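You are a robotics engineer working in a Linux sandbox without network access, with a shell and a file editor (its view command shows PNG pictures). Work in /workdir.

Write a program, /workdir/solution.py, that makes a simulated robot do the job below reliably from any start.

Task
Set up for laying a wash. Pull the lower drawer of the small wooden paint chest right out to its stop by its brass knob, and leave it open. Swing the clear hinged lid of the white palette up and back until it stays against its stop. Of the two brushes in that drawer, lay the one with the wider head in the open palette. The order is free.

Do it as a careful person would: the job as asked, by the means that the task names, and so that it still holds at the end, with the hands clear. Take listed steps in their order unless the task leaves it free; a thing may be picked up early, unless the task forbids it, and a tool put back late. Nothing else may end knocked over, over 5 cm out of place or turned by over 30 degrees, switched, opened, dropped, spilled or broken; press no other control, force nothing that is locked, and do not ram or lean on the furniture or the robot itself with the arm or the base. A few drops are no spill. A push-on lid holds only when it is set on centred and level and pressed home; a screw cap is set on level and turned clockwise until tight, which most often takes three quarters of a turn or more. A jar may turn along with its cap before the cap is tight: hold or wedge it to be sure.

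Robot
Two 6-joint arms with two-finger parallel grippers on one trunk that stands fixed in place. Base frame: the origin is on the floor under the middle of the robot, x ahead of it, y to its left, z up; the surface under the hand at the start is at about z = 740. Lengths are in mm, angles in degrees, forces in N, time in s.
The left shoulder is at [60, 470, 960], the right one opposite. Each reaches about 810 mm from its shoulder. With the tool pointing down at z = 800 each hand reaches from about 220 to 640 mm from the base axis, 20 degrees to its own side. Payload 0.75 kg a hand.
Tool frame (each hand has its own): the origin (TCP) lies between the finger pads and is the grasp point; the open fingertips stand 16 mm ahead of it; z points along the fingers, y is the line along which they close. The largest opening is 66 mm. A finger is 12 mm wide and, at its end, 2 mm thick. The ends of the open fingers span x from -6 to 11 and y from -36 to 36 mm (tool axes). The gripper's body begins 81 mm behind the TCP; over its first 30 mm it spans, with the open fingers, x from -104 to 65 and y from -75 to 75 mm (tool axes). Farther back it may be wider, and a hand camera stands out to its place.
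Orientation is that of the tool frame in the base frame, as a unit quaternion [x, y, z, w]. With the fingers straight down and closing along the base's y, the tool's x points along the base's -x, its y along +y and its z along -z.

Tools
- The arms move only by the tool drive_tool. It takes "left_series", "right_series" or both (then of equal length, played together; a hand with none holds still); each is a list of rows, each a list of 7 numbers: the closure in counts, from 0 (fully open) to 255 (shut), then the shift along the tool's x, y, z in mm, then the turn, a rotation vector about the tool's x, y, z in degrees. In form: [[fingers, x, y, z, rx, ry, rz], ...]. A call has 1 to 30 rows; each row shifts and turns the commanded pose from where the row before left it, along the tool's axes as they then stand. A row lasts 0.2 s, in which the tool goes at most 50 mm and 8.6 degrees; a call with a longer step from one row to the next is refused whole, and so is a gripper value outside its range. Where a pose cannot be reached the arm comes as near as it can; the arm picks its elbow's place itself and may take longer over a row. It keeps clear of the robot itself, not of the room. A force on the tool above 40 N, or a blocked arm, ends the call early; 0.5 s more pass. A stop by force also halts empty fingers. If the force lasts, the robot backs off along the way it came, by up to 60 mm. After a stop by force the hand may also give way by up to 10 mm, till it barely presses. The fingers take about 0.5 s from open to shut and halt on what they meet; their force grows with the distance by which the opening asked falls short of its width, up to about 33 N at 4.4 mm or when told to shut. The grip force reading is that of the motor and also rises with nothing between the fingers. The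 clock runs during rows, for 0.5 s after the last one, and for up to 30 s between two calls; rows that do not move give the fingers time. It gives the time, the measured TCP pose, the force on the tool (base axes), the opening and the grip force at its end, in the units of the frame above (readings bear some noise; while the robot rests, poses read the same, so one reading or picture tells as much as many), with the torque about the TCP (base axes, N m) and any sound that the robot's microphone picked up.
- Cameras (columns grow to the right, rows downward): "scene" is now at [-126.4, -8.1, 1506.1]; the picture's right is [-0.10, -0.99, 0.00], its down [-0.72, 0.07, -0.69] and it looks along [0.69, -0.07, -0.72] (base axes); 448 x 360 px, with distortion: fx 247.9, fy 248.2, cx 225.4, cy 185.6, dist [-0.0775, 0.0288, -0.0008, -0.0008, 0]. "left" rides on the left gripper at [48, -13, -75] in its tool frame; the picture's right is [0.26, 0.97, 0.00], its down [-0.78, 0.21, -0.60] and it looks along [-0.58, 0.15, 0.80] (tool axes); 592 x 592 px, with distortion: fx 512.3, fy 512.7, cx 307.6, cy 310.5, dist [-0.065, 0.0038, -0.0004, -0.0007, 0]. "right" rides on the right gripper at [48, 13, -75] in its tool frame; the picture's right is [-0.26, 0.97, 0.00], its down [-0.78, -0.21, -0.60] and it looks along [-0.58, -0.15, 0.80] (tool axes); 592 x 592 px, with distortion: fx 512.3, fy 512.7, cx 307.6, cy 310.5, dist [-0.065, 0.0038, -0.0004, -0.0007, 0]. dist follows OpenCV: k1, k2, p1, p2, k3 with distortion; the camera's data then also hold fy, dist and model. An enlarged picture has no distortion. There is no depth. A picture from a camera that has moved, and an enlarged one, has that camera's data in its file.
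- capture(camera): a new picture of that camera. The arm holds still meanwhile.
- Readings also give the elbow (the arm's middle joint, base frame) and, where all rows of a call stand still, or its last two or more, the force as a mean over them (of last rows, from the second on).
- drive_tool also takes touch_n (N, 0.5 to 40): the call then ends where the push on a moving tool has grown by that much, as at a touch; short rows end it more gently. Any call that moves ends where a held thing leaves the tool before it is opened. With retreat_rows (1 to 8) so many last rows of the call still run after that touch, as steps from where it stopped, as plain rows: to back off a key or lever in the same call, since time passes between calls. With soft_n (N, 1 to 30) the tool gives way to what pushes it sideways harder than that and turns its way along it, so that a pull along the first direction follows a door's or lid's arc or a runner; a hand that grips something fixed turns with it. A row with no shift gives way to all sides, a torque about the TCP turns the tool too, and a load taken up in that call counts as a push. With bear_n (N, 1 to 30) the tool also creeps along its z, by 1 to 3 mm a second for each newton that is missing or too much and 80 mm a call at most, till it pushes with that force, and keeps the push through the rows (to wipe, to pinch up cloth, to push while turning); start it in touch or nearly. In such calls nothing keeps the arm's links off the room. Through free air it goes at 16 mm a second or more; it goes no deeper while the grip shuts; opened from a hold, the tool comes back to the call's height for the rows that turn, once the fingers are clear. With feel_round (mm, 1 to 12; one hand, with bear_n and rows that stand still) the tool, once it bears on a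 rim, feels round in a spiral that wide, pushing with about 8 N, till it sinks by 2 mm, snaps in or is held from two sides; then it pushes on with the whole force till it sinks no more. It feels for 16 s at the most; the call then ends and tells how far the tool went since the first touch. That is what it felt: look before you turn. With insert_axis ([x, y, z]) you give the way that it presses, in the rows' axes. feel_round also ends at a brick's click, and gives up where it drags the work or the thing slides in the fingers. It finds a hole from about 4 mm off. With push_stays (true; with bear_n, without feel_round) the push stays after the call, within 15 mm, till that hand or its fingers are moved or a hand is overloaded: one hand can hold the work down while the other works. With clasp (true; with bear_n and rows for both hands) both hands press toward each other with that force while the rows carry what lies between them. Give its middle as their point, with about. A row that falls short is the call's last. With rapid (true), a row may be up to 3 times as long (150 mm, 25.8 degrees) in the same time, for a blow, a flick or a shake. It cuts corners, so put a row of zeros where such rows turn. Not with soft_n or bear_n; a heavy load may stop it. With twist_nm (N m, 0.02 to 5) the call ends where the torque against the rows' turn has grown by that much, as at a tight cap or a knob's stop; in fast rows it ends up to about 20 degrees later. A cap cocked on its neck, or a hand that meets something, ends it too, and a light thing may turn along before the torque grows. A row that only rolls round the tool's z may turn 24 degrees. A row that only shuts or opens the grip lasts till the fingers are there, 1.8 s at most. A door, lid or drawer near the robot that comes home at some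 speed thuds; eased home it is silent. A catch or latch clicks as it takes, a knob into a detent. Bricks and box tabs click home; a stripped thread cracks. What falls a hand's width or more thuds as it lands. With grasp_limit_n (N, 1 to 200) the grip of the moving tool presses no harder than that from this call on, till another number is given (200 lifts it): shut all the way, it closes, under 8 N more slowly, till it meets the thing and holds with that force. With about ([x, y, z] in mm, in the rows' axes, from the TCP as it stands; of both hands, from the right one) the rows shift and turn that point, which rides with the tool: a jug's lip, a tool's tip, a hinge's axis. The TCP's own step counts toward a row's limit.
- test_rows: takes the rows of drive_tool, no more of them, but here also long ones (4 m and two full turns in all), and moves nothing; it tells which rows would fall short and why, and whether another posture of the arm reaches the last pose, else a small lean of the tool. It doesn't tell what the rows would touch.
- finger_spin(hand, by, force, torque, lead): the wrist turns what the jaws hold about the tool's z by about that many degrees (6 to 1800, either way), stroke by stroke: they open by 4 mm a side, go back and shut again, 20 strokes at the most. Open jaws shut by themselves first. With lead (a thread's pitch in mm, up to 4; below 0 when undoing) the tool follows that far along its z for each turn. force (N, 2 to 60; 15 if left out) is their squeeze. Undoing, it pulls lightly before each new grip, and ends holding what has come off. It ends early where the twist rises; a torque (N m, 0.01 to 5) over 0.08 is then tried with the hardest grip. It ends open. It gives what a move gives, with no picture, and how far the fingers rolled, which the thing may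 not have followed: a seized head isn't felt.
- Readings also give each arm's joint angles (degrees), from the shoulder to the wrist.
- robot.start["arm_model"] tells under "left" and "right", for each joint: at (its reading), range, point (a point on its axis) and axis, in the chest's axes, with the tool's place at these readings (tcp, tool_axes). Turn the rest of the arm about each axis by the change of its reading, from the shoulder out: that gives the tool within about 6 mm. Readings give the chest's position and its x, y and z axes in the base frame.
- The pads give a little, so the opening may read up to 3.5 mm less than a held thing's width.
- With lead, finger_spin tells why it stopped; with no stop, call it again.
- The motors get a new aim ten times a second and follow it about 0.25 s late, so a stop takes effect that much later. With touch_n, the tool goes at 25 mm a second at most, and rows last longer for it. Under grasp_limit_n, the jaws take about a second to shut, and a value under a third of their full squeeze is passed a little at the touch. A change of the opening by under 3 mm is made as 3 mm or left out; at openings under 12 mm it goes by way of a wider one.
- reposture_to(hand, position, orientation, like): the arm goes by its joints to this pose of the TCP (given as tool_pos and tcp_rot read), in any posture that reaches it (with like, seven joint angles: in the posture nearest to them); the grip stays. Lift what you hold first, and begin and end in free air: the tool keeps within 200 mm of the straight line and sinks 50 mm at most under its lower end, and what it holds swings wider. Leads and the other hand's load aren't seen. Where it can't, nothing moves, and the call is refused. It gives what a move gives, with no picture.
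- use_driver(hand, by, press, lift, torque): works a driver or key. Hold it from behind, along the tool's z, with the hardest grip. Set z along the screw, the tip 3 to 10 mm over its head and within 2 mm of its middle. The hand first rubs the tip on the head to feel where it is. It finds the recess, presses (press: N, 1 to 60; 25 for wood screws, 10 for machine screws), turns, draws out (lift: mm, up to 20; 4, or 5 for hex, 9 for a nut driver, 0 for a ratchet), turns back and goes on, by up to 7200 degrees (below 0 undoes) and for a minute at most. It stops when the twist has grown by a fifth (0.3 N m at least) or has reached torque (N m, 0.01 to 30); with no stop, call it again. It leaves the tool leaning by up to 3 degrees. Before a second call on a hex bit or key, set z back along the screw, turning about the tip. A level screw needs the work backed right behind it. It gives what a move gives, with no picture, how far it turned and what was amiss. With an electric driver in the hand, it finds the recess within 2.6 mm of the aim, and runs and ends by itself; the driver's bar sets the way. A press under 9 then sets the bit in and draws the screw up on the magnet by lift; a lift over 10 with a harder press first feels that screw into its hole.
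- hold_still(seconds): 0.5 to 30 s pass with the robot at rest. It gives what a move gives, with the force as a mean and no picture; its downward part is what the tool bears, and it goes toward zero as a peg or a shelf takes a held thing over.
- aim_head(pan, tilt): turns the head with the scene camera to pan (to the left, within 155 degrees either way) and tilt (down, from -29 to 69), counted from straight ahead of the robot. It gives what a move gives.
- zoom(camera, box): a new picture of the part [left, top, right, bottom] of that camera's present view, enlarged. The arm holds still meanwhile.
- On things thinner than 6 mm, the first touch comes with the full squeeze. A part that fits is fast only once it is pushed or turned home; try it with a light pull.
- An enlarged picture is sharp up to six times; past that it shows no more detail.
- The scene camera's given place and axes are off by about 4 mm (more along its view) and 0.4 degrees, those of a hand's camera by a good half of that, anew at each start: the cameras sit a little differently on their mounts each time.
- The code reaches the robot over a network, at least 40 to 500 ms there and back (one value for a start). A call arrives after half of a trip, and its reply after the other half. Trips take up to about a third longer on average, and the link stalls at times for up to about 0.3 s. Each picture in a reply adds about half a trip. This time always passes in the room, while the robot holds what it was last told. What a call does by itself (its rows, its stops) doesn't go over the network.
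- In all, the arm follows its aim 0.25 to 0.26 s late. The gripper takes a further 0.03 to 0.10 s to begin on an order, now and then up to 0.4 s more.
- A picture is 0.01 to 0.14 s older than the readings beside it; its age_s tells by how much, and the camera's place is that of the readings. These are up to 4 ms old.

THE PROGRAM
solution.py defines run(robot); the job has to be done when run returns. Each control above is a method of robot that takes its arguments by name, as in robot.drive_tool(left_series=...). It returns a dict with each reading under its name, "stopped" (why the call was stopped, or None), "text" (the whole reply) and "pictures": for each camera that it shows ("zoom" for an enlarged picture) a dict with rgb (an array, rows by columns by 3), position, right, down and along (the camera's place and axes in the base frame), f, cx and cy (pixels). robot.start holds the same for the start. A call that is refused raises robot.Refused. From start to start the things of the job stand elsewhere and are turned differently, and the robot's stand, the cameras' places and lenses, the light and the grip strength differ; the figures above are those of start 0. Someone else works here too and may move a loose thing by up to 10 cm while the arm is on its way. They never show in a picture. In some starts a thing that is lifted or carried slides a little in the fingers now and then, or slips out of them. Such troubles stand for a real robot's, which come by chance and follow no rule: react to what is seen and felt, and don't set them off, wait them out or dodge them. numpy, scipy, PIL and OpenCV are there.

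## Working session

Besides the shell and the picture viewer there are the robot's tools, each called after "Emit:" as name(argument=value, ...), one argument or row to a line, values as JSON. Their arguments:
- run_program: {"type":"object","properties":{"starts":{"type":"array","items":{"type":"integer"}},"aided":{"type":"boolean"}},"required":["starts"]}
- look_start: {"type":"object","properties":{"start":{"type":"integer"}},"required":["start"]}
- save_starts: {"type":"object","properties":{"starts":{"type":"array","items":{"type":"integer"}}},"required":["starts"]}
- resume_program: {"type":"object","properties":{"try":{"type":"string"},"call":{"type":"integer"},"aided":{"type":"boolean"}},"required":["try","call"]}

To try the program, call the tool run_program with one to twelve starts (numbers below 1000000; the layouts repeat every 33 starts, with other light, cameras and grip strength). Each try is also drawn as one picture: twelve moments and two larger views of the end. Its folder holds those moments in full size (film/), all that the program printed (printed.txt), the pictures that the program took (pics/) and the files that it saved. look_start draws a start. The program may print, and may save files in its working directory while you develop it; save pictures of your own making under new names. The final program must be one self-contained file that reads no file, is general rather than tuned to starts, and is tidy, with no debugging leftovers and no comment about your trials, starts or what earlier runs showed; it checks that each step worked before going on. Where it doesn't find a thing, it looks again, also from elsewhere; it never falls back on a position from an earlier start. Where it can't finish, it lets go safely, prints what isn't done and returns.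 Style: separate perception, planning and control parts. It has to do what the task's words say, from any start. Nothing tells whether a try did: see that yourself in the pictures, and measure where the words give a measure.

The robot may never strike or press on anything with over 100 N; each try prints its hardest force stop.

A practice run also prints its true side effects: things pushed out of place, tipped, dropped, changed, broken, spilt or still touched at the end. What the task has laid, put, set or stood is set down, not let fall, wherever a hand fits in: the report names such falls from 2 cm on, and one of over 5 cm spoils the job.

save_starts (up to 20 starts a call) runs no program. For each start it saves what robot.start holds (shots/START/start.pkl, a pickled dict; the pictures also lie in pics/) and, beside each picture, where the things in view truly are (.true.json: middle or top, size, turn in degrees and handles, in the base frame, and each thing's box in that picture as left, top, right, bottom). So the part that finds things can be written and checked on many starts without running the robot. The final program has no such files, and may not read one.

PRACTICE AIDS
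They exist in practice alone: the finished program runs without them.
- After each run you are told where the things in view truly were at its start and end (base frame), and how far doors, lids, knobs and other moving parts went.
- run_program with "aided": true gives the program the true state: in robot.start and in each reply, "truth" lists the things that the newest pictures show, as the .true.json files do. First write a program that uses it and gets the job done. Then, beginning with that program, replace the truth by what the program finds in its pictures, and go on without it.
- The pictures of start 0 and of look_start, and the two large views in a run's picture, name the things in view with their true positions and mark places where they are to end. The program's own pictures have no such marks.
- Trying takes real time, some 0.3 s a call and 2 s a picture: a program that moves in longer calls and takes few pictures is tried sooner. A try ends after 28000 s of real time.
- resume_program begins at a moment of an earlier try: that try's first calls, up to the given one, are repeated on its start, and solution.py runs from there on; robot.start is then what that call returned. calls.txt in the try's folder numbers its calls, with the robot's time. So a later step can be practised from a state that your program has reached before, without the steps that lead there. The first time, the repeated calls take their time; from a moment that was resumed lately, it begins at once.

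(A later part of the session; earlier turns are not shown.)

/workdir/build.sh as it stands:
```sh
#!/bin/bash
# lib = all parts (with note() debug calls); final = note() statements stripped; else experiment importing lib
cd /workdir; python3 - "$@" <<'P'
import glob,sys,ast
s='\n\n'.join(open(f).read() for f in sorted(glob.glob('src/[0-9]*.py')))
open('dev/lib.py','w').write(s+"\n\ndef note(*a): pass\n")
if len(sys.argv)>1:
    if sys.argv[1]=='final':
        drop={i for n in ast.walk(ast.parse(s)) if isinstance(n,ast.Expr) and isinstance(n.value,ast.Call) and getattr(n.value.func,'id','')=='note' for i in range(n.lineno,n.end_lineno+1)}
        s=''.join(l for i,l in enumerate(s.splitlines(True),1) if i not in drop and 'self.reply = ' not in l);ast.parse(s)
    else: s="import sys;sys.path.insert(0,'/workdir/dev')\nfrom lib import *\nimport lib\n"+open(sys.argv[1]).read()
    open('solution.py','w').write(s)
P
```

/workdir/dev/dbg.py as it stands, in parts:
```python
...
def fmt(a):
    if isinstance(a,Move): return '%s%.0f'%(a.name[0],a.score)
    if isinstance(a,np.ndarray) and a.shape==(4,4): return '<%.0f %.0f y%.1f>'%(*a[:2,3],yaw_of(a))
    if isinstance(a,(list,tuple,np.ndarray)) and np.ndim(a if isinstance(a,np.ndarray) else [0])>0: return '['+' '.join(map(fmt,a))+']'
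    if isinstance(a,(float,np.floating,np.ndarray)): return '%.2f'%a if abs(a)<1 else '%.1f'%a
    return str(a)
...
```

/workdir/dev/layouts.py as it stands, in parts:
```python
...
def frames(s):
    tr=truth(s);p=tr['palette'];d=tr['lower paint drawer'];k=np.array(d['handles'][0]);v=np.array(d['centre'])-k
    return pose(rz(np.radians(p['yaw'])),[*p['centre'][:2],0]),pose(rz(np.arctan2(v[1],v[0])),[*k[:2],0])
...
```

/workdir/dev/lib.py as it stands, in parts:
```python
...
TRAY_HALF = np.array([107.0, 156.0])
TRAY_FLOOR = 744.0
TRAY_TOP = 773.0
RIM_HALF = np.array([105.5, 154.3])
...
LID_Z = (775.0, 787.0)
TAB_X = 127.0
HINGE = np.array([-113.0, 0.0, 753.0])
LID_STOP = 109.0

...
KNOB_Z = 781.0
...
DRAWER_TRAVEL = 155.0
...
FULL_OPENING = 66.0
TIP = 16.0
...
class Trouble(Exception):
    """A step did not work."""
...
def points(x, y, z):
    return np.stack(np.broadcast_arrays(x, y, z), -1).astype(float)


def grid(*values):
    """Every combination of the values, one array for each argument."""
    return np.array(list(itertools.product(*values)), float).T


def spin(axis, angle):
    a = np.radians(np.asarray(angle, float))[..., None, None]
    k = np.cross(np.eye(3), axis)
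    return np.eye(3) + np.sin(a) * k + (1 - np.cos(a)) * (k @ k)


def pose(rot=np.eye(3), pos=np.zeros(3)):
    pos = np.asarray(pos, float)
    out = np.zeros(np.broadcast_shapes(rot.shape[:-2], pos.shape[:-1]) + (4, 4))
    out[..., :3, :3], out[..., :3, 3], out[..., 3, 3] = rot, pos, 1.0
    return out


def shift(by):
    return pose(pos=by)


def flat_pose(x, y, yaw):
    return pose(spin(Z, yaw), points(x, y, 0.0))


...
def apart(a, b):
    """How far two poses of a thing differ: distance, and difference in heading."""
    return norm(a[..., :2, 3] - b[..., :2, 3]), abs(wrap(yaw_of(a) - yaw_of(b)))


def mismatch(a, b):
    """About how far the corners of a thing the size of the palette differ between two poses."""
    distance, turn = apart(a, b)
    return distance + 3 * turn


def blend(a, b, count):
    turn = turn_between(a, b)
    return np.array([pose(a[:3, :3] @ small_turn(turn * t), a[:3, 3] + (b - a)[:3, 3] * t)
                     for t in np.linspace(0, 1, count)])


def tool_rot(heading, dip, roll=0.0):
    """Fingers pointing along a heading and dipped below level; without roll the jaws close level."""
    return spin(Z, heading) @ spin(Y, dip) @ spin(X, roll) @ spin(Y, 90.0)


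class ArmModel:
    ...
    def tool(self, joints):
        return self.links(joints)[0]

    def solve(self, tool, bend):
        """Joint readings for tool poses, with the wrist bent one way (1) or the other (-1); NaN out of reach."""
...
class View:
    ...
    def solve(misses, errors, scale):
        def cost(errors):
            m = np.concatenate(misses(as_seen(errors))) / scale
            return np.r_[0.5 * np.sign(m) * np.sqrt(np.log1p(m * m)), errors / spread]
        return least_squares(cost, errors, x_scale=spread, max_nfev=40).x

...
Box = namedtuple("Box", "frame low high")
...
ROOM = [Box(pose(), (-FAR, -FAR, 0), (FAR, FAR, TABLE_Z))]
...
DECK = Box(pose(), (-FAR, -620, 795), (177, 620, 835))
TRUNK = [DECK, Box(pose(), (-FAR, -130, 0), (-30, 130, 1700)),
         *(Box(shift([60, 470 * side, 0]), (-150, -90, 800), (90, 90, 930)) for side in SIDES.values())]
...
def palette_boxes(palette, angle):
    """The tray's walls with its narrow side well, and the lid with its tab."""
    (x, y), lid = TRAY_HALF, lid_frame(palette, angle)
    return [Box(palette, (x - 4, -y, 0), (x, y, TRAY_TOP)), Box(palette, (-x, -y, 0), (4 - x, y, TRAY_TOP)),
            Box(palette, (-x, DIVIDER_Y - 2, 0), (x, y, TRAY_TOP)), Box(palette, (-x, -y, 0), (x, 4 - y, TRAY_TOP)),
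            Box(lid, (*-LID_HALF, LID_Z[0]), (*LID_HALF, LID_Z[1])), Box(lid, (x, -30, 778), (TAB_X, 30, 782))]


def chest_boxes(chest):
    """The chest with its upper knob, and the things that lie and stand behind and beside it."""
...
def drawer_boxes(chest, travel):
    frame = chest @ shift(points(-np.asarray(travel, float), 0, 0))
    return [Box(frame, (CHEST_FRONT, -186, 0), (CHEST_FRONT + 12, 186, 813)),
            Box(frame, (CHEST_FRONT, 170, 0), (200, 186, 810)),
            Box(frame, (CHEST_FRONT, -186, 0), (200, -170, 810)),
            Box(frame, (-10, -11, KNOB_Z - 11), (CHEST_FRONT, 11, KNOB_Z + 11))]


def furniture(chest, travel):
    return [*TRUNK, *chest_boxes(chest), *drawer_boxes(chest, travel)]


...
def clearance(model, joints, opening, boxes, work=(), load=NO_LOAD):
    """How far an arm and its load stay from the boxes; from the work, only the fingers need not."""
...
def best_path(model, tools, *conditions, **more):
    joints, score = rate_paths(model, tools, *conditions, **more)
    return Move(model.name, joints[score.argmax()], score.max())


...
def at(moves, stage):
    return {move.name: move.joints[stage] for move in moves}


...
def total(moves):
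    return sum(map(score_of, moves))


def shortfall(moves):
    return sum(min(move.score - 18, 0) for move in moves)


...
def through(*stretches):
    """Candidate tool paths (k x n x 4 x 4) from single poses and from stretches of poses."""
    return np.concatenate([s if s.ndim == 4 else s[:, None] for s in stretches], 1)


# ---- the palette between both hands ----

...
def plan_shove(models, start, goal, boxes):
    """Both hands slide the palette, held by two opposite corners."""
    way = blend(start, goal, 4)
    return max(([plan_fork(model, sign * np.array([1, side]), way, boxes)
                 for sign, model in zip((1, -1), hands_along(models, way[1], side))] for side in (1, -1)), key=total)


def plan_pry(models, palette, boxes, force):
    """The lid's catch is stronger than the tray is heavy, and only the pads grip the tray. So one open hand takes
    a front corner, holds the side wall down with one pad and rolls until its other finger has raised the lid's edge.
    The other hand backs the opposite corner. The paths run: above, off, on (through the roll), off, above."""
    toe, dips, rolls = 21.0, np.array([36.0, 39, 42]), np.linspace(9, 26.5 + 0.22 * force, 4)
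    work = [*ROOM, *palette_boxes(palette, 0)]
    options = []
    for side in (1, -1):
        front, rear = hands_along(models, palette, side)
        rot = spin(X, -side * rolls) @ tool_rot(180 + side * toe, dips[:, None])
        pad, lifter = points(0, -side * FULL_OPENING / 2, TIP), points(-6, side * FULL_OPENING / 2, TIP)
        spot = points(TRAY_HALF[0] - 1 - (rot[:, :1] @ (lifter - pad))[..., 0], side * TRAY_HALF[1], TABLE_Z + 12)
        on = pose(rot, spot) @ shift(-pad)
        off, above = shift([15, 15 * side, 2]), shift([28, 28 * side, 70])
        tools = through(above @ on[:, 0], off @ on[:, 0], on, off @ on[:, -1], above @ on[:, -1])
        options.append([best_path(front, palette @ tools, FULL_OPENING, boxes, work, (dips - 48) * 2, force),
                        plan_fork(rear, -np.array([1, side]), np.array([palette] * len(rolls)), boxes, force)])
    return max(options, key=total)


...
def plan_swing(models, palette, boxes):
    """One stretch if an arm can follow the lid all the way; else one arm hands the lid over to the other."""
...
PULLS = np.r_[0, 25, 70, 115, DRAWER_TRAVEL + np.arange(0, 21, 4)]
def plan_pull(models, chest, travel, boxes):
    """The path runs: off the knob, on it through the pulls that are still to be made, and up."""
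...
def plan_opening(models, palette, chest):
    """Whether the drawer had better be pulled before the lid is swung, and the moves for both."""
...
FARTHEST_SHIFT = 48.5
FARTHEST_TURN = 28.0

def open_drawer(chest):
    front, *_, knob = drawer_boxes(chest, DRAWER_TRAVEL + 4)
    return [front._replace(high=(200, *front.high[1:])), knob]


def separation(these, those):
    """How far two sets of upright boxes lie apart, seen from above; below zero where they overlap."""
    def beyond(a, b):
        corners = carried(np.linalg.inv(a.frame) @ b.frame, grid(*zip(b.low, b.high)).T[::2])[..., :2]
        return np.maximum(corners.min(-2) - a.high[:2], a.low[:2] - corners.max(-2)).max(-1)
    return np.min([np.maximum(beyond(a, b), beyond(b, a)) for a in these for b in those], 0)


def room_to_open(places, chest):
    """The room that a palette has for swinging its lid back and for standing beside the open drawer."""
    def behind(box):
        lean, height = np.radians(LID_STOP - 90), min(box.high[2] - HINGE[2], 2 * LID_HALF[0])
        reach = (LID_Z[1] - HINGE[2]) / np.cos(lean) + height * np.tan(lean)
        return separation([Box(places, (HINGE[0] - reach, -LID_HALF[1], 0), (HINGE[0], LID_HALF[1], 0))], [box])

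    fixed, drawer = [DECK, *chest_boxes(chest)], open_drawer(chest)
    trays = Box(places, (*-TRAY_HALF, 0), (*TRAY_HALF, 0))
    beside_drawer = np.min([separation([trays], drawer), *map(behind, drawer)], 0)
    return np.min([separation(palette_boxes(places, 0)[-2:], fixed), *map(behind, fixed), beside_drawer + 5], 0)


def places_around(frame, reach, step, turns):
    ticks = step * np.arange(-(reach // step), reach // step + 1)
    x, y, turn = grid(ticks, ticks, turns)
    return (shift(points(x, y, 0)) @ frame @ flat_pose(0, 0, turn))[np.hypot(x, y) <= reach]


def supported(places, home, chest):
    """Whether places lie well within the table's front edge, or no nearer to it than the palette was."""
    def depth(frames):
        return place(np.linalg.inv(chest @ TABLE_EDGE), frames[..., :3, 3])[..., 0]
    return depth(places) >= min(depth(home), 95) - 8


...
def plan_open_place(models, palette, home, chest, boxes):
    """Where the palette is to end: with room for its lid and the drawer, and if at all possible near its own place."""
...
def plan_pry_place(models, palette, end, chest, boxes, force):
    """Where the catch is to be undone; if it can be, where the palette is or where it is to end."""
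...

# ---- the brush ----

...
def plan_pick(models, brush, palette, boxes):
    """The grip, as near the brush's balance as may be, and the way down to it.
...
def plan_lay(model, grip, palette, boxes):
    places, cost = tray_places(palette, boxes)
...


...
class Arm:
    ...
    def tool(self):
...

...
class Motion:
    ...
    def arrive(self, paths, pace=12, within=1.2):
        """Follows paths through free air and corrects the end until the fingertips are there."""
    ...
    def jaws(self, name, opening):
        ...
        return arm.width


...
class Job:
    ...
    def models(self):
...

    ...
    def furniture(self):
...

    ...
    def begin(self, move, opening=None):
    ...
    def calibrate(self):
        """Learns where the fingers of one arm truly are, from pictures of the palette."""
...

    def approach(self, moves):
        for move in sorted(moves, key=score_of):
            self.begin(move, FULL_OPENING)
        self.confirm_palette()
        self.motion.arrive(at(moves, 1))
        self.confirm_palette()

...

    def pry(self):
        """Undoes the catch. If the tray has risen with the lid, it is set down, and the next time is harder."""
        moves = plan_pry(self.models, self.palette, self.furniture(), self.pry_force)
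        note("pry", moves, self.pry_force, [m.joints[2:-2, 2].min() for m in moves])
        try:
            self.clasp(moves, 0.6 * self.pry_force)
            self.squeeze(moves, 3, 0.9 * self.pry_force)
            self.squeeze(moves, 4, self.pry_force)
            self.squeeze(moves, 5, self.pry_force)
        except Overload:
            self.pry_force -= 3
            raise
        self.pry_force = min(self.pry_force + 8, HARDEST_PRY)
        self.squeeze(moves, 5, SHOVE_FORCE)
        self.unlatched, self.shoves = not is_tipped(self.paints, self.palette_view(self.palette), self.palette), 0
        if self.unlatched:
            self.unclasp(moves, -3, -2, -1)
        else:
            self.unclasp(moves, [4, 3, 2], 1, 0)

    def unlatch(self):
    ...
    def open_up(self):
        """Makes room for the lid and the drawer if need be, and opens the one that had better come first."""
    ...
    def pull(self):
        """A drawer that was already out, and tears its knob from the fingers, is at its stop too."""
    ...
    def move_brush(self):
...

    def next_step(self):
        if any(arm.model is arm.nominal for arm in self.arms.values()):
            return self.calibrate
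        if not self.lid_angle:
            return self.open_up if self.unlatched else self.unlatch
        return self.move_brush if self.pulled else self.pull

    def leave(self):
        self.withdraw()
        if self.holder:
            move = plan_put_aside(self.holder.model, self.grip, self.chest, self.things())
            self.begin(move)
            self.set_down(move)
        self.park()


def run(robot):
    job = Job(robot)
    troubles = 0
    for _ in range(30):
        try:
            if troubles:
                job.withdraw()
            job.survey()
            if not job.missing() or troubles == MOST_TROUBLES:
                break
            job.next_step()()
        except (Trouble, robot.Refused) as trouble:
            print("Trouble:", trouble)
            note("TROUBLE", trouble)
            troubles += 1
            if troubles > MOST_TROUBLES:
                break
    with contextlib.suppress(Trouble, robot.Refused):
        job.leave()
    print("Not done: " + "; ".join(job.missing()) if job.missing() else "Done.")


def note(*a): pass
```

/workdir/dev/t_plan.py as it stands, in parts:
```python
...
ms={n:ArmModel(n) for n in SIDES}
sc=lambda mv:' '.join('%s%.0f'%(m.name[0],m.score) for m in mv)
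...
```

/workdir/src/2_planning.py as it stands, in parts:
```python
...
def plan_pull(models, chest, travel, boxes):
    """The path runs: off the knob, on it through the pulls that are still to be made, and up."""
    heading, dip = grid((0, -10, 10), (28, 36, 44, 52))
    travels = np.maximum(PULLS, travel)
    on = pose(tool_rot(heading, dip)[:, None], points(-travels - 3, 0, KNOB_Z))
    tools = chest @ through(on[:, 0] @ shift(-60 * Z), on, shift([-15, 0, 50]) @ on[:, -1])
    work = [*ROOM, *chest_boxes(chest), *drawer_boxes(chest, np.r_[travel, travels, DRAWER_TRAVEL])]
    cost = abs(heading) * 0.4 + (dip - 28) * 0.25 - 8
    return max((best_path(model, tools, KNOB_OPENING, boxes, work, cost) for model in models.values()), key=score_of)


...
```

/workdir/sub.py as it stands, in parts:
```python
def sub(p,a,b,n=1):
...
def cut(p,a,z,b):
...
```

View /workdir/v/m.png

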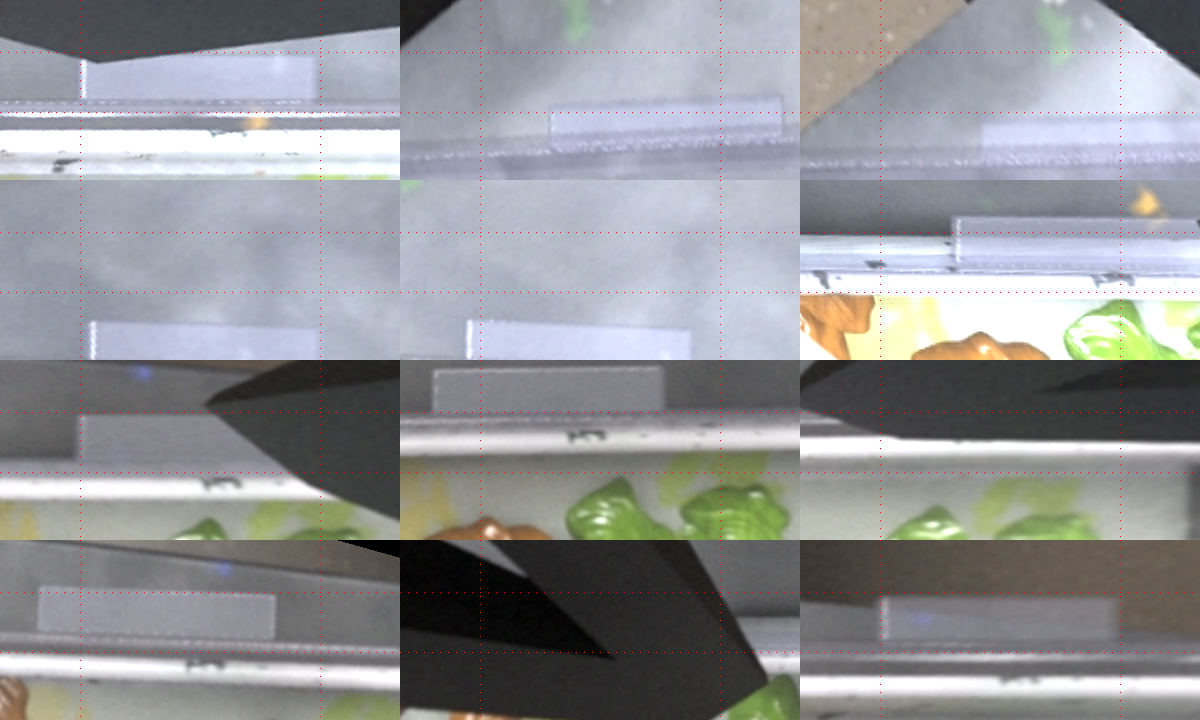

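```bash
cd /workdir && mkdir -p bak/ctx7b && cp src/* bak/ctx7b/ && cat > /tmp/p.py <<'EOF'
import sys; sys.path.insert(0,'/workdir')
from sub import *
sub(G,"TAB_X = 127.0\n","TAB_X = 127.0\nTAB_WIDTH = 58.0\n")
sub(G,"TRAY_FLOOR = 744.0\n","TRAY_WALL = 4.0\nTRAY_FLOOR = 744.0\n")
sub(P,"# ---- the palette between both hands ----","# ---- holds on the palette ----")
sub(P,'''def plan_pry(models, palette, boxes, force):''','''def plan_drag(models, start, goal, angle, boxes):
    """One hand slides the palette, held across the tab of the shut lid or by the open tray's front wall.
    The path runs: above, off, on at each pose of the way, off, above."""
    way = blend(start, goal, 5)
    if angle:
        dip, roll, lean = grid((90, 75, 105, 60, 120), (0, 180), (0, -8, 8))
        on = pose(spin(Y, lean) @ tool_rot(90, dip, roll), [RIM_HALF[0], 0, TRAY_TOP - 18])
    else:
        dip, roll, lean = grid((66, 54, 42), (0, 180), (0,))
        on = pose(tool_rot(180, dip, roll), [TAB_X - 6, 0, LID_Z[0] - 3])
    on, off, above = on @ shift(-TIP * Z), shift(30 * Z), shift(80 * Z)
    tools = through(above @ start @ on, off @ start @ on, way @ on[:, None], off @ goal @ on, above @ goal @ on)
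    work = [*ROOM, *palette_boxes(np.array([start, start, *way, goal, goal]), angle)]
    cost = abs(dip - 90) * 0.1 + abs(lean) * 0.5
    return max((best_path(model, tools, FULL_OPENING, boxes, work, cost) for model in models.values()), key=score_of)


def plan_pry(models, palette, boxes, force):''')
sub(P,'''def room_to_open(places, chest):
    """The room that a palette has for swinging its lid back and for standing beside the open drawer."""''','''def room_to_stand(places, chest):
    """The room that an open palette has beside the robot, the chest and the open drawer."""''')
cut(P,"    fixed, drawer = [DECK, *chest_boxes(chest)]","def places_around(",'''    drawer, trays = open_drawer(chest), Box(places, (*-TRAY_HALF, 0), (*TRAY_HALF, 0))
    beside_drawer = np.min([separation([trays], drawer), *map(behind, drawer)], 0)
    return np.min([*map(behind, [DECK, *chest_boxes(chest)]), beside_drawer + 5], 0)


def room_to_open(places, chest):
    """The same, with the room that the lid has for swinging up."""
    swinging = separation(palette_boxes(places, 0)[-2:], [DECK, *chest_boxes(chest)])
    return np.minimum(room_to_stand(places, chest), swinging)


''')
sub(P,'''# ---- the brush ----''','''def first_drag(models, palette, goals, angle, boxes):
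    moves = (plan_drag(models, palette, goal, angle, boxes) for goal in goals)
    return next((move for move in moves if move.score > -np.inf), None)


def plan_fetch(models, palette, chest, boxes):
    """A drag that brings the shut palette within easy reach of both hands; None where that is needless or fails."""
    if total(plan_shove(models, palette, palette, boxes)) > -np.inf:
        return None
    places = places_around(palette, 240, 30, np.arange(-30, 31, 15))
    places = places[(separation(palette_boxes(places, 0)[-2:], boxes) > 25) & supported(places, palette, chest)]
    handy = (spot for spot in places[mismatch(places, palette).argsort()]
             if shortfall(plan_shove(models, spot, spot, boxes)) > -5)
    return first_drag(models, palette, handy, 0, boxes)


def plan_return(models, palette, home, chest, boxes):
    """A drag that takes the open palette back near its own place; None where that is needless or fails."""
    if is_in_place(palette, home):
        return None
    places = places_around(home, FARTHEST_SHIFT - 4, 4, np.arange(-24, 25, 3))
    room = room_to_stand(places, chest)
    worth = np.minimum(room, 25) + 0.1 * np.minimum(room_to_open(places, chest), 0)
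    worth -= 0.02 * mismatch(places, palette) + np.maximum(np.transpose(apart(places, home)) - [25, 12], 0).sum(1)
    return first_drag(models, palette, places[room > 0][np.argsort(-worth[room > 0])[:200]], LID_STOP, boxes)


# ---- the brush ----''')
sub(P,'''def open_drawer(chest):''','''def is_in_place(palette, home):
    distance, turn = apart(palette, home)
    return distance < FARTHEST_SHIFT and turn < FARTHEST_TURN


def open_drawer(chest):''')
sub(J,'''    def pry(self):''','''    def drag(self, move):
        moves, width = [move], TRAY_WALL if self.lid_angle else TAB_WIDTH
        opening = min(width + 24, FULL_OPENING)
        note("drag", move, self.arms[move.name].model.tool(move.joints[-1]))
        self.approach(moves, opening)
        self.motion.arrive(at(moves, 2), 5)
        if abs(self.motion.jaws(move.name, 0) + 1 - width) > 2.9:
            raise Trouble("the fingers missed the palette")
        note("hold", self.arms[move.name].width)
        self.motion.arrive(at(moves, slice(3, -2)), 6, within=4)
        self.motion.jaws(move.name, opening)
        self.motion.arrive(at(moves, [-2, -1]), 8, within=10)

    def pry(self):''')
sub(J,'''    def approach(self, moves):
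        for move in sorted(moves, key=score_of):
            self.begin(move, FULL_OPENING)''','''    def approach(self, moves, opening=FULL_OPENING):
        for move in sorted(moves, key=score_of):
            self.begin(move, opening)''')
cut(J,"    def next_step(self):","    def leave(self):",'''    def next_step(self):
        if any(arm.model is arm.nominal for arm in self.arms.values()):
            self.calibrate()
        elif move := (plan_return(self.models, self.palette, self.home, self.chest, self.furniture())
                      if self.lid_angle else plan_fetch(self.models, self.palette, self.chest, self.furniture())):
            self.leave()
            self.drag(move)
        elif self.lid_angle and self.pulled:
            self.move_brush()
        elif self.lid_angle:
            self.pull()
        elif self.unlatched:
            self.open_up()
        else:
            self.unlatch()

''')
sub(J,"job.next_step()()","job.next_step()")
EOF
grep -q plan_drag src/2_planning.py || python3 /tmp/p.py; ./build.sh; cat > dev/t_six.py <<'EOF'
from t_plan import *
from dbg import fmt
for s in range(33):
    p,c=frames(s);print(s,sc(plan_shove(ms,p,p,furniture(c,0))),end=' | ')
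import lib
d0=lib.plan_drag;goal=[]
def d1(m,a,b,*r): goal.append(b);return d0(m,a,b,*r)
lib.plan_drag=d1
p,c=frames(6);B=furniture(c,0);t=time.time()
m=plan_fetch(ms,p,c,B);g=goal[-1];print('\nfetch',fmt(m),fmt(g),len(goal),time.time()-t);print(m.joints.round())
e=plan_open_place(ms,g,p,c,B);y=plan_pry_place(ms,g,e,c,B,20);print(fmt(e),fmt(y),sc(plan_pry(ms,y,B,20)))
e=plan_open_place(ms,y,p,c,B);print(fmt(e),fmt(plan_opening(ms,e,c)))
m=plan_return(ms,e,p,c,B);r=goal[-1];print('ret',fmt(m),fmt(r),room_to_stand(r,c),room_to_stand(blend(e,r,6),c))
print(fmt(plan_pull(ms,c,0,[*TRUNK,*palette_boxes(r,109)])))
T=[*furniture(c,155),*palette_boxes(r,109)];g,m=plan_pick(ms,c@pose(spin(Z,-90),[-61,30,762]),r,T);print(fmt(m),fmt(plan_lay(ms[m.name],g,r,T)))
EOF
cd dev; python3 t_six.py
```

```text
0 l23 r23 | 1 r24 l23 | 2 r23 l23 | 3 r11 l21 | 4 r1 l23 | 5 r25 l23 | 6 l-inf r-inf | 7 l21 r7 | 8 r22 l20 | 9 l23 r23 | 10 r21 l19 | 11 r19 l15 | 12 r25 l23 | 13 l23 r24 | 14 l23 r24 | 15 r14 l23 | 16 r22 l22 | 17 r18 l-0 | 18 r24 l21 | 19 l23 r23 | 20 l22 r24 | 21 l23 r22 | 22 r23 l22 | 23 r23 l23 | 24 r-12 l17 | 25 l23 r23 | 26 r18 l5 | 27 r23 l23 | 28 r21 l24 | 29 r24 l23 | 30 l23 r23 | 31 r22 l20 | 32 l13 r19 | 
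fetch l0 <411 306 y122.0> 1 1.6138858795166016
[[-29. -14. 150.  30.  53.  58.]
 [-29.  -2. 153.  37.  41.  46.]
 [-29.   7. 154.  45.  34.  36.]
 [-22.   7. 152.  51.  32.  42.]
 [-15.   8. 150.  56.  29.  48.]
 [ -9.  10. 148.  59.  27.  55.]
 [ -3.  11. 144.  61.  24.  62.]
 [ -3.   5. 144.  49.  28.  76.]
 [ -3.  -5. 141.  36.  38.  92.]]Traceback (most recent call last):
  File "/workdir/dev/t_six.py", line 11, in <module>
    e=plan_open_place(ms,g,p,c,B);y=plan_pry_place(ms,g,e,c,B,20);print(fmt(e),fmt(y),sc(plan_pry(ms,y,B,20)))
  File "/workdir/dev/lib.py", line 1071, in plan_open_place
    raise Trouble("there is no place where the palette can stand open")
lib.Trouble: there is no place where the palette can stand open
```

```bash
cd /workdir && cat > /tmp/p.py <<'EOF'
import sys; sys.path.insert(0,'/workdir')
from sub import *
sub(P,"    heading, dip = grid((0, -10, 10), (28, 36, 44, 52))\n","    heading, dip, lean = grid((0, -10, 10), (28, 36, 44, 52), (0, -25, 25, -45, 45))\n")
sub(P,"on = pose(tool_rot(heading, dip)[:, None], points(-travels - 3","on = pose((spin(X, lean) @ tool_rot(heading, dip))[:, None], points(-travels - 3")
sub(P,"cost = abs(heading) * 0.4 + (dip - 28) * 0.25 - 8","cost = abs(heading) * 0.4 + (dip - 28) * 0.25 + abs(lean) * 0.2 - 8")
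EOF
grep -q "heading, dip, lean" src/2_planning.py || python3 /tmp/p.py; ./build.sh; cd dev; sed -i 's/^for s in range(33):/for s in ():/' t_six.py; python3 - <<'EOF'
from t_plan import *
from dbg import fmt
for s in (0,5,6,8,20,17):
    p,c=frames(s);m=plan_pull(ms,c,0,TRUNK);print(s,fmt(m),m.joints[[1,-2]].round(),(np.linalg.inv(c)@ms[m.name].tool(m.joints[1]))[:3,2])
EOF
python3 t_six.py
```

```text
0 r23 [[ 18.  58.  73.  43. -17. -36.]
 [ 24.  39. 120.  26. -42. -10.]] [ 0.9  0.  -0.5]
5 r26 [[ 31.  43. 107.  40. -37. -21.]
 [ 49.  35. 139.  47. -58.  -5.]] [ 0.9 -0.  -0.5]
6 l-inf [[29. nan nan nan nan nan]
 [45. nan nan nan nan nan]] [nan nan nan]
8 r27 [[ 33.  51.  89.  56. -31. -37.]
 [ 48.  38. 125.  52. -50. -16.]] [ 0.9 -0.  -0.5]
20 r22 [[ 23.  60.  67.  64. -18. -54.]
 [ 31.  41. 114.  37. -41. -17.]] [ 0.9 -0.  -0.5]
17 r28 [[ 13.  49.  93.  18. -25. -13.]
 [ 19.  36. 134.  16. -52.  -3.]] [ 0.9  0.  -0.5]

fetch l0 <411 306 y122.0> 1 1.5463569164276123
[[-29. -14. 150.  30.  53.  58.]
 [-29.  -2. 153.  37.  41.  46.]
 [-29.   7. 154.  45.  34.  36.]
 [-22.   7. 152.  51.  32.  42.]
 [-15.   8. 150.  56.  29.  48.]
 [ -9.  10. 148.  59.  27.  55.]
 [ -3.  11. 144.  61.  24.  62.]
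 [ -3.   5. 144.  49.  28.  76.]
 [ -3.  -5. 141.  36.  38.  92.]]Traceback (most recent call last):
  File "/workdir/dev/t_six.py", line 11, in <module>
    e=plan_open_place(ms,g,p,c,B);y=plan_pry_place(ms,g,e,c,B,20);print(fmt(e),fmt(y),sc(plan_pry(ms,y,B,20)))
  File "/workdir/dev/lib.py", line 1071, in plan_open_place
    raise Trouble("there is no place where the palette can stand open")
lib.Trouble: there is no place where the palette can stand open
```

```bash
cd /workdir/dev; python3 - <<'EOF'
from t_plan import *
from dbg import fmt
p,chest=frames(6);travel=0;m=ms['left']
heading,dip,lean=grid((0,-10,-20,-30),(28,36,44,52,60,68),(0,-25,-45,-65,-80,25))
travels=PULLS
on = pose((spin(X, lean) @ tool_rot(heading, dip))[:, None], points(-travels - 3, 0, KNOB_Z))
tools = chest @ through(on[:, 0] @ shift(-60 * Z), on, shift([-15, 0, 50]) @ on[:, -1])
work = [*ROOM, *chest_boxes(chest), *drawer_boxes(chest, np.r_[travel, travels, DRAWER_TRAVEL])]
for bend in (1,-1):
  q=m.solve(tools,bend)
  for i in range(len(q)):
    if not np.isnan(q[i]).any() and bend==1:
        c=[clearance(m,q[i],44,TRUNK,[b]).min() for b in work]
        if min(c)>-5: print(heading[i],dip[i],lean[i],q[i][1].round(),q[i][-2].round(),'%.0f'%min(c),np.argmin(c))
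EOF
```

```text
0.0 28.0 -25.0 [ 28.  78.  31. -71.  60. 126.] [ 45.  73.  41. -69.  73. 138.] 16 0
0.0 28.0 -45.0 [ 28.  72.  49. -88.  52. 162.] [ 46.  69.  55. -81.  67. 168.] -1 0
0.0 36.0 -25.0 [ 27.  72.  40. -65.  53. 124.] [ 44.  67.  50. -65.  65. 137.] 16 2
0.0 36.0 -45.0 [ 26.  66.  57. -88.  43. 164.] [ 44.  63.  64. -82.  57. 171.] 8 0
0.0 44.0 -25.0 [ 25.  68.  44. -56.  47. 117.] [ 42.  62.  57. -60.  57. 135.] -2 2
0.0 44.0 -45.0 [ 23.  62.  62. -88.  33. 163.] [ 42.  58.  72. -84.  48. 173.] 0 2
0.0 52.0 -65.0 [  20.   60.   74. -140.   30. -135.] [  40.   56.   85. -119.   44. -142.] -4 0
-10.0 28.0 -25.0 [ 27.  71.  49. -86.  50. 139.] [ 45.  68.  56. -80.  65. 145.] 8 0
-10.0 36.0 -25.0 [ 26.  66.  54. -79.  43. 133.] [ 44.  63.  62. -76.  57. 143.] 15 2
-10.0 36.0 -45.0 [  25.   65.   63. -107.   41.  175.] [ 44.  62.  71. -96.  56. 177.] -2 0
-10.0 44.0 -25.0 [ 24.  63.  56. -69.  37. 123.] [ 42.  58.  66. -70.  50. 139.] -2 2
-10.0 44.0 -45.0 [  23.   61.   68. -109.   32.  176.] [ 42.  57.  77. -98.  47. 179.] 1 2
-20.0 28.0 0.0 [ 27.  70.  46. -74.  50. 102.] [ 44.  66.  55. -72.  63. 112.] 21 0
-20.0 28.0 -25.0 [  26.   67.   60. -104.   45.  150.] [ 45.  64.  67. -93.  60. 153.] 2 0
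-20.0 36.0 0.0 [ 25.  69.  43. -61.  49.  89.] [ 43.  64.  54. -62.  61. 105.] 16 2
-20.0 36.0 -25.0 [ 24.  63.  63. -97.  36. 144.] [ 43.  60.  71. -89.  52. 150.] 14 2
-20.0 44.0 0.0 [ 24.  70.  36. -47.  53.  76.] [ 41.  62.  52. -52.  60.  96.] 2 2
-20.0 44.0 -25.0 [ 22.  61.  64. -85.  29. 132.] [ 41.  56.  74. -84.  43. 144.] -3 2
-20.0 44.0 -45.0 [  21.   62.   72. -130.   33. -171.] [  41.   58.   81. -113.   48. -175.] -1 0
-30.0 28.0 0.0 [ 25.  64.  59. -85.  38. 109.] [ 43.  60.  68. -81.  53. 118.] 21 0
-30.0 28.0 -25.0 [  24.   65.   68. -123.   42.  163.] [  43.   62.   75. -107.   56.  160.] -4 0
-30.0 28.0 25.0 [ 26.  74.  31. -55.  57.  57.] [ 43.  67.  46. -57.  67.  75.] 26 2
-30.0 36.0 0.0 [ 24.  63.  55. -67.  37.  91.] [ 42.  58.  66. -69.  49. 107.] 13 2
-30.0 36.0 -25.0 [  22.   62.   70. -118.   33.  158.] [  42.   58.   79. -104.   48.  157.] 8 0
-30.0 44.0 0.0 [ 22.  64.  49. -48.  40.  73.] [ 40.  57.  63. -56.  48.  95.] 1 2
-30.0 44.0 -25.0 [  21.   59.   70. -108.   23.  147.] [ 40.  54.  81. -99.  39. 152.] -5 2
```

```bash
cd /workdir && python3 - <<'EOF'
from sub import *
sub(P,"grid((0, -10, 10), (28, 36, 44, 52), (0, -25, 25, -45, 45))","grid((0, -10, 10, -20, 20), (28, 36, 44, 52), (0, -20, 20, -35, 35))")
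EOF
./build.sh; cd dev; python3 - <<'EOF'
from t_plan import *
from dbg import fmt
for s in (0,6):
    p,c=frames(s);m=plan_pull(ms,c,0,TRUNK);print(s,fmt(m),m.joints[[1,-2]].round(),(np.linalg.inv(c)@ms[m.name].tool(m.joints[1]))[:3,1:3].T)
EOF
python3 t_six.py | tail -8
```

```text
0 r23 [[ 18.  58.  73.  43. -17. -36.]
 [ 24.  39. 120.  26. -42. -10.]] [[ 0.   1.   0. ]
 [ 0.9  0.  -0.5]]
6 l5 [[ 24.  64.  60.  91. -37. -48.]
 [ 43.  60.  69.  97. -52. -40.]] [[ 0.3  0.9 -0.3]
 [ 0.8 -0.5 -0.5]]
 [-29.  -2. 153.  37.  41.  46.]
 [-29.   7. 154.  45.  34.  36.]
 [-22.   7. 152.  51.  32.  42.]
 [-15.   8. 150.  56.  29.  48.]
 [ -9.  10. 148.  59.  27.  55.]
 [ -3.  11. 144.  61.  24.  62.]
 [ -3.   5. 144.  49.  28.  76.]
 [ -3.  -5. 141.  36.  38.  92.]]Traceback (most recent call last):
  File "/workdir/dev/t_six.py", line 11, in <module>
    e=plan_open_place(ms,g,p,c,B);y=plan_pry_place(ms,g,e,c,B,20);print(fmt(e),fmt(y),sc(plan_pry(ms,y,B,20)))
  File "/workdir/dev/lib.py", line 1071, in plan_open_place
    raise Trouble("there is no place where the palette can stand open")
lib.Trouble: there is no place where the palette can stand open
```

```bash
cd /workdir/dev; python3 - <<'EOF'
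from t_plan import *
from dbg import fmt
p,c=frames(6);B=furniture(c,0)
print('home pull',fmt(plan_pull(ms,c,0,[*TRUNK,*palette_boxes(p,0)])),fmt(plan_pull(ms,c,0,[*TRUNK,*palette_boxes(p,109)])))
g=flat_pose(411,306,122)
for x,y,a in ((411,306,122),(350,360,90),(360,340,95),(370,300,100),(380,330,110),(370,250,100),(400,220,110),(410,230,135),(360,400,90),(420,260,150)):
    e=flat_pose(x,y,a)
    print(x,y,a,'room %.0f'%room_to_open(e,c),supported(e,p,c),'shove',sc(plan_shove(ms,e,e,B)),'pry',sc(plan_pry(ms,e,B,20)),'swing',sc(plan_swing(ms,e,B)),'pull',[fmt(plan_pull(ms,c,0,[*TRUNK,*palette_boxes(e,k)])) for k in (0,109)])
for x,y,a in ((291,366,107),(315,375,107),(300,400,107),(310,385,95),(300,385,125)):
    r=flat_pose(x,y,a);T=[*furniture(c,155),*palette_boxes(r,109)]
    try: g,m=plan_pick(ms,c@pose(spin(Z,-90),[-61,30,762]),r,T);o=fmt(m),fmt(plan_lay(ms[m.name],g,r,T))
    except Trouble: o=None
    print(x,y,a,room_to_stand(r,c),fmt(plan_pull(ms,c,0,[*TRUNK,*palette_boxes(r,109)])),o)
EOF
```

```text
home pull l5 l-inf
411 306 122 room -75 True shove l22 r19 pry l-inf r-inf swing l29 pull ['l-inf', 'l-inf']
350 360 90 room -7 True shove l-inf r-inf pry l-inf r-inf swing l32 pull ['l5', 'l-inf']
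360 340 95 room -20 True shove l-inf r-inf pry l-inf r-inf swing l32 pull ['l-inf', 'l-inf']
370 300 100 room -26 True shove l-inf r-inf pry l-inf r-inf swing l30 pull ['l-inf', 'l-inf']
380 330 110 room -49 True shove l-inf r-inf pry l-inf r-inf swing l30 pull ['l-inf', 'l-inf']
370 250 100 room -18 True shove l-inf r-inf pry l-inf r-inf swing l30 pull ['l-inf', 'l-inf']
400 220 110 room -30 True shove l17 r22 pry l-inf r-inf swing l26 pull ['l-inf', 'l-inf']
410 230 135 room -30 True shove l23 r23 pry l21 r23 swing l26 r40 pull ['l-inf', 'l-inf']
360 400 90 room -17 True shove l-inf r-inf pry l-inf r-inf swing l23 pull ['l5', 'l-inf']
420 260 150 room -93 True shove l23 r15 pry l21 r15 swing r17 pull ['l-inf', 'l-inf']
291 366 107 -6.927063076379454 l-inf ('l1', 'l24')
315 375 107 2.059416761547311 l-inf ('l1', 'l24')
300 400 107 2.0729369236205457 l-inf ('l1', 'l24')
310 385 95 -17.53874746228567 l-inf ('l1', 'l24')
300 385 125 -8.31487032564118 l-inf None
```

```bash
cd /workdir; cd dev; python3 - <<'EOF'
from t_plan import *
from dbg import fmt
p,c=frames(6);B=furniture(c,0)
pl=places_around(p,200,16,np.arange(-48,49,4));r=room_to_open(pl,c);ok=(r>8)&supported(pl,p,c);pl=pl[ok];r=r[ok];print(len(pl))
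n=0
for i in mismatch(pl,p).argsort()[:400]:
    a,b=[plan_pull(ms,c,0,[*TRUNK,*palette_boxes(pl[i],k)]) for k in (0,109)]
    if max(a.score,b.score)>-99:
        print(fmt(pl[i]),'%.0f'%r[i],fmt(a),fmt(b),sc(plan_swing(ms,pl[i],furniture(c,155))));n+=1
        if n>12: break
pl=places_around(p,46,3,np.arange(-26,27,2));r=room_to_stand(pl,c)
for i in (-r).argsort()[[0,5,20,60,200]]: print('stand',fmt(pl[i]),r[i].round(),apart(pl[i],p)[0].round(),fmt(plan_pull(ms,c,0,[*TRUNK,*palette_boxes(pl[i],0)])))
EOF
```

```text
1
<355 446 y155.0> 8 l5 l-inf l11
stand <267 405 y133.0> 48.0 46.0 l5
stand <273 408 y133.0> 45.0 46.0 l5
stand <267 402 y131.0> 41.0 43.0 l5
stand <273 396 y133.0> 37.0 35.0 l5
stand <267 378 y133.0> 30.0 27.0 l5
```

```bash
cd /workdir/dev; python3 - <<'EOF'
from t_plan import *
from dbg import fmt
p,c=frames(6)
pl=places_around(p,210,30,np.arange(-60,61,15));r=room_to_stand(pl,c);ok=(r>0)&supported(pl,p,c);pl=pl[ok];r=r[ok];print(len(pl))
for i in mismatch(pl,p).argsort()[:200]:
    b=plan_pull(ms,c,0,[*TRUNK,*palette_boxes(pl[i],109)])
    if b.score>-99: print(fmt(pl[i]),'%.0f'%r[i],fmt(b))
pl=places_around(p,120,6,np.arange(-30,31,1));r=room_to_open(pl,c);ok=(r>1)&supported(pl,p,c);pl=pl[ok];r=r[ok]
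print([(fmt(a),round(b),fmt(plan_pull(ms,c,0,[*TRUNK,*palette_boxes(a,0)]))) for a,b in zip(pl[::3],r[::3])][:20])
EOF
```

```text
175
<261 546 y122.0> 7 l-3
<231 516 y137.0> 27 l-6
<291 576 y122.0> 37 l5
<261 546 y137.0> 46 l5
<231 546 y137.0> 27 l5
<201 486 y152.0> 48 l-1
<171 456 y152.0> 18 l-6
<291 576 y137.0> 4 l4
<171 486 y152.0> 18 l3
<201 516 y152.0> 48 l5
<231 546 y152.0> 29 l5
<171 516 y152.0> 18 l5
<201 546 y152.0> 48 l5
<171 486 y167.0> 68 l-1
<141 456 y167.0> 38 l2
<141 486 y167.0> 38 l5
<171 516 y167.0> 64 l5
<111 456 y167.0> 8 l5
<201 546 y167.0> 22 l-1
[]
```

```bash
cd /workdir && ls && ls bak && cmp solution.py bak/solution_ctx7a.py && echo same
```

```text
bak
build.sh
dev
last.py
mont.py
nt.sh
pics
runs
shots
solution.py
src
start0
sub.py
summ.py
v
ctx4
ctx5a
ctx6a
ctx7a
ctx7b
solution_ctx5.py
solution_ctx7a.py
same
```

```bash
cd /workdir && mkdir -p bak/ctx7_layout6 && cp src/* bak/ctx7_layout6/ && cp bak/ctx7b/* src/ && ./build.sh final && cmp solution.py bak/solution_ctx7a.py && echo same; wc -l solution.py src/*
```

```text
same
  1815 solution.py
   203 src/0_geometry.py
   413 src/1_perception.py
   568 src/2_planning.py
   164 src/3_control.py
   485 src/4_job.py
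  3648 total
```

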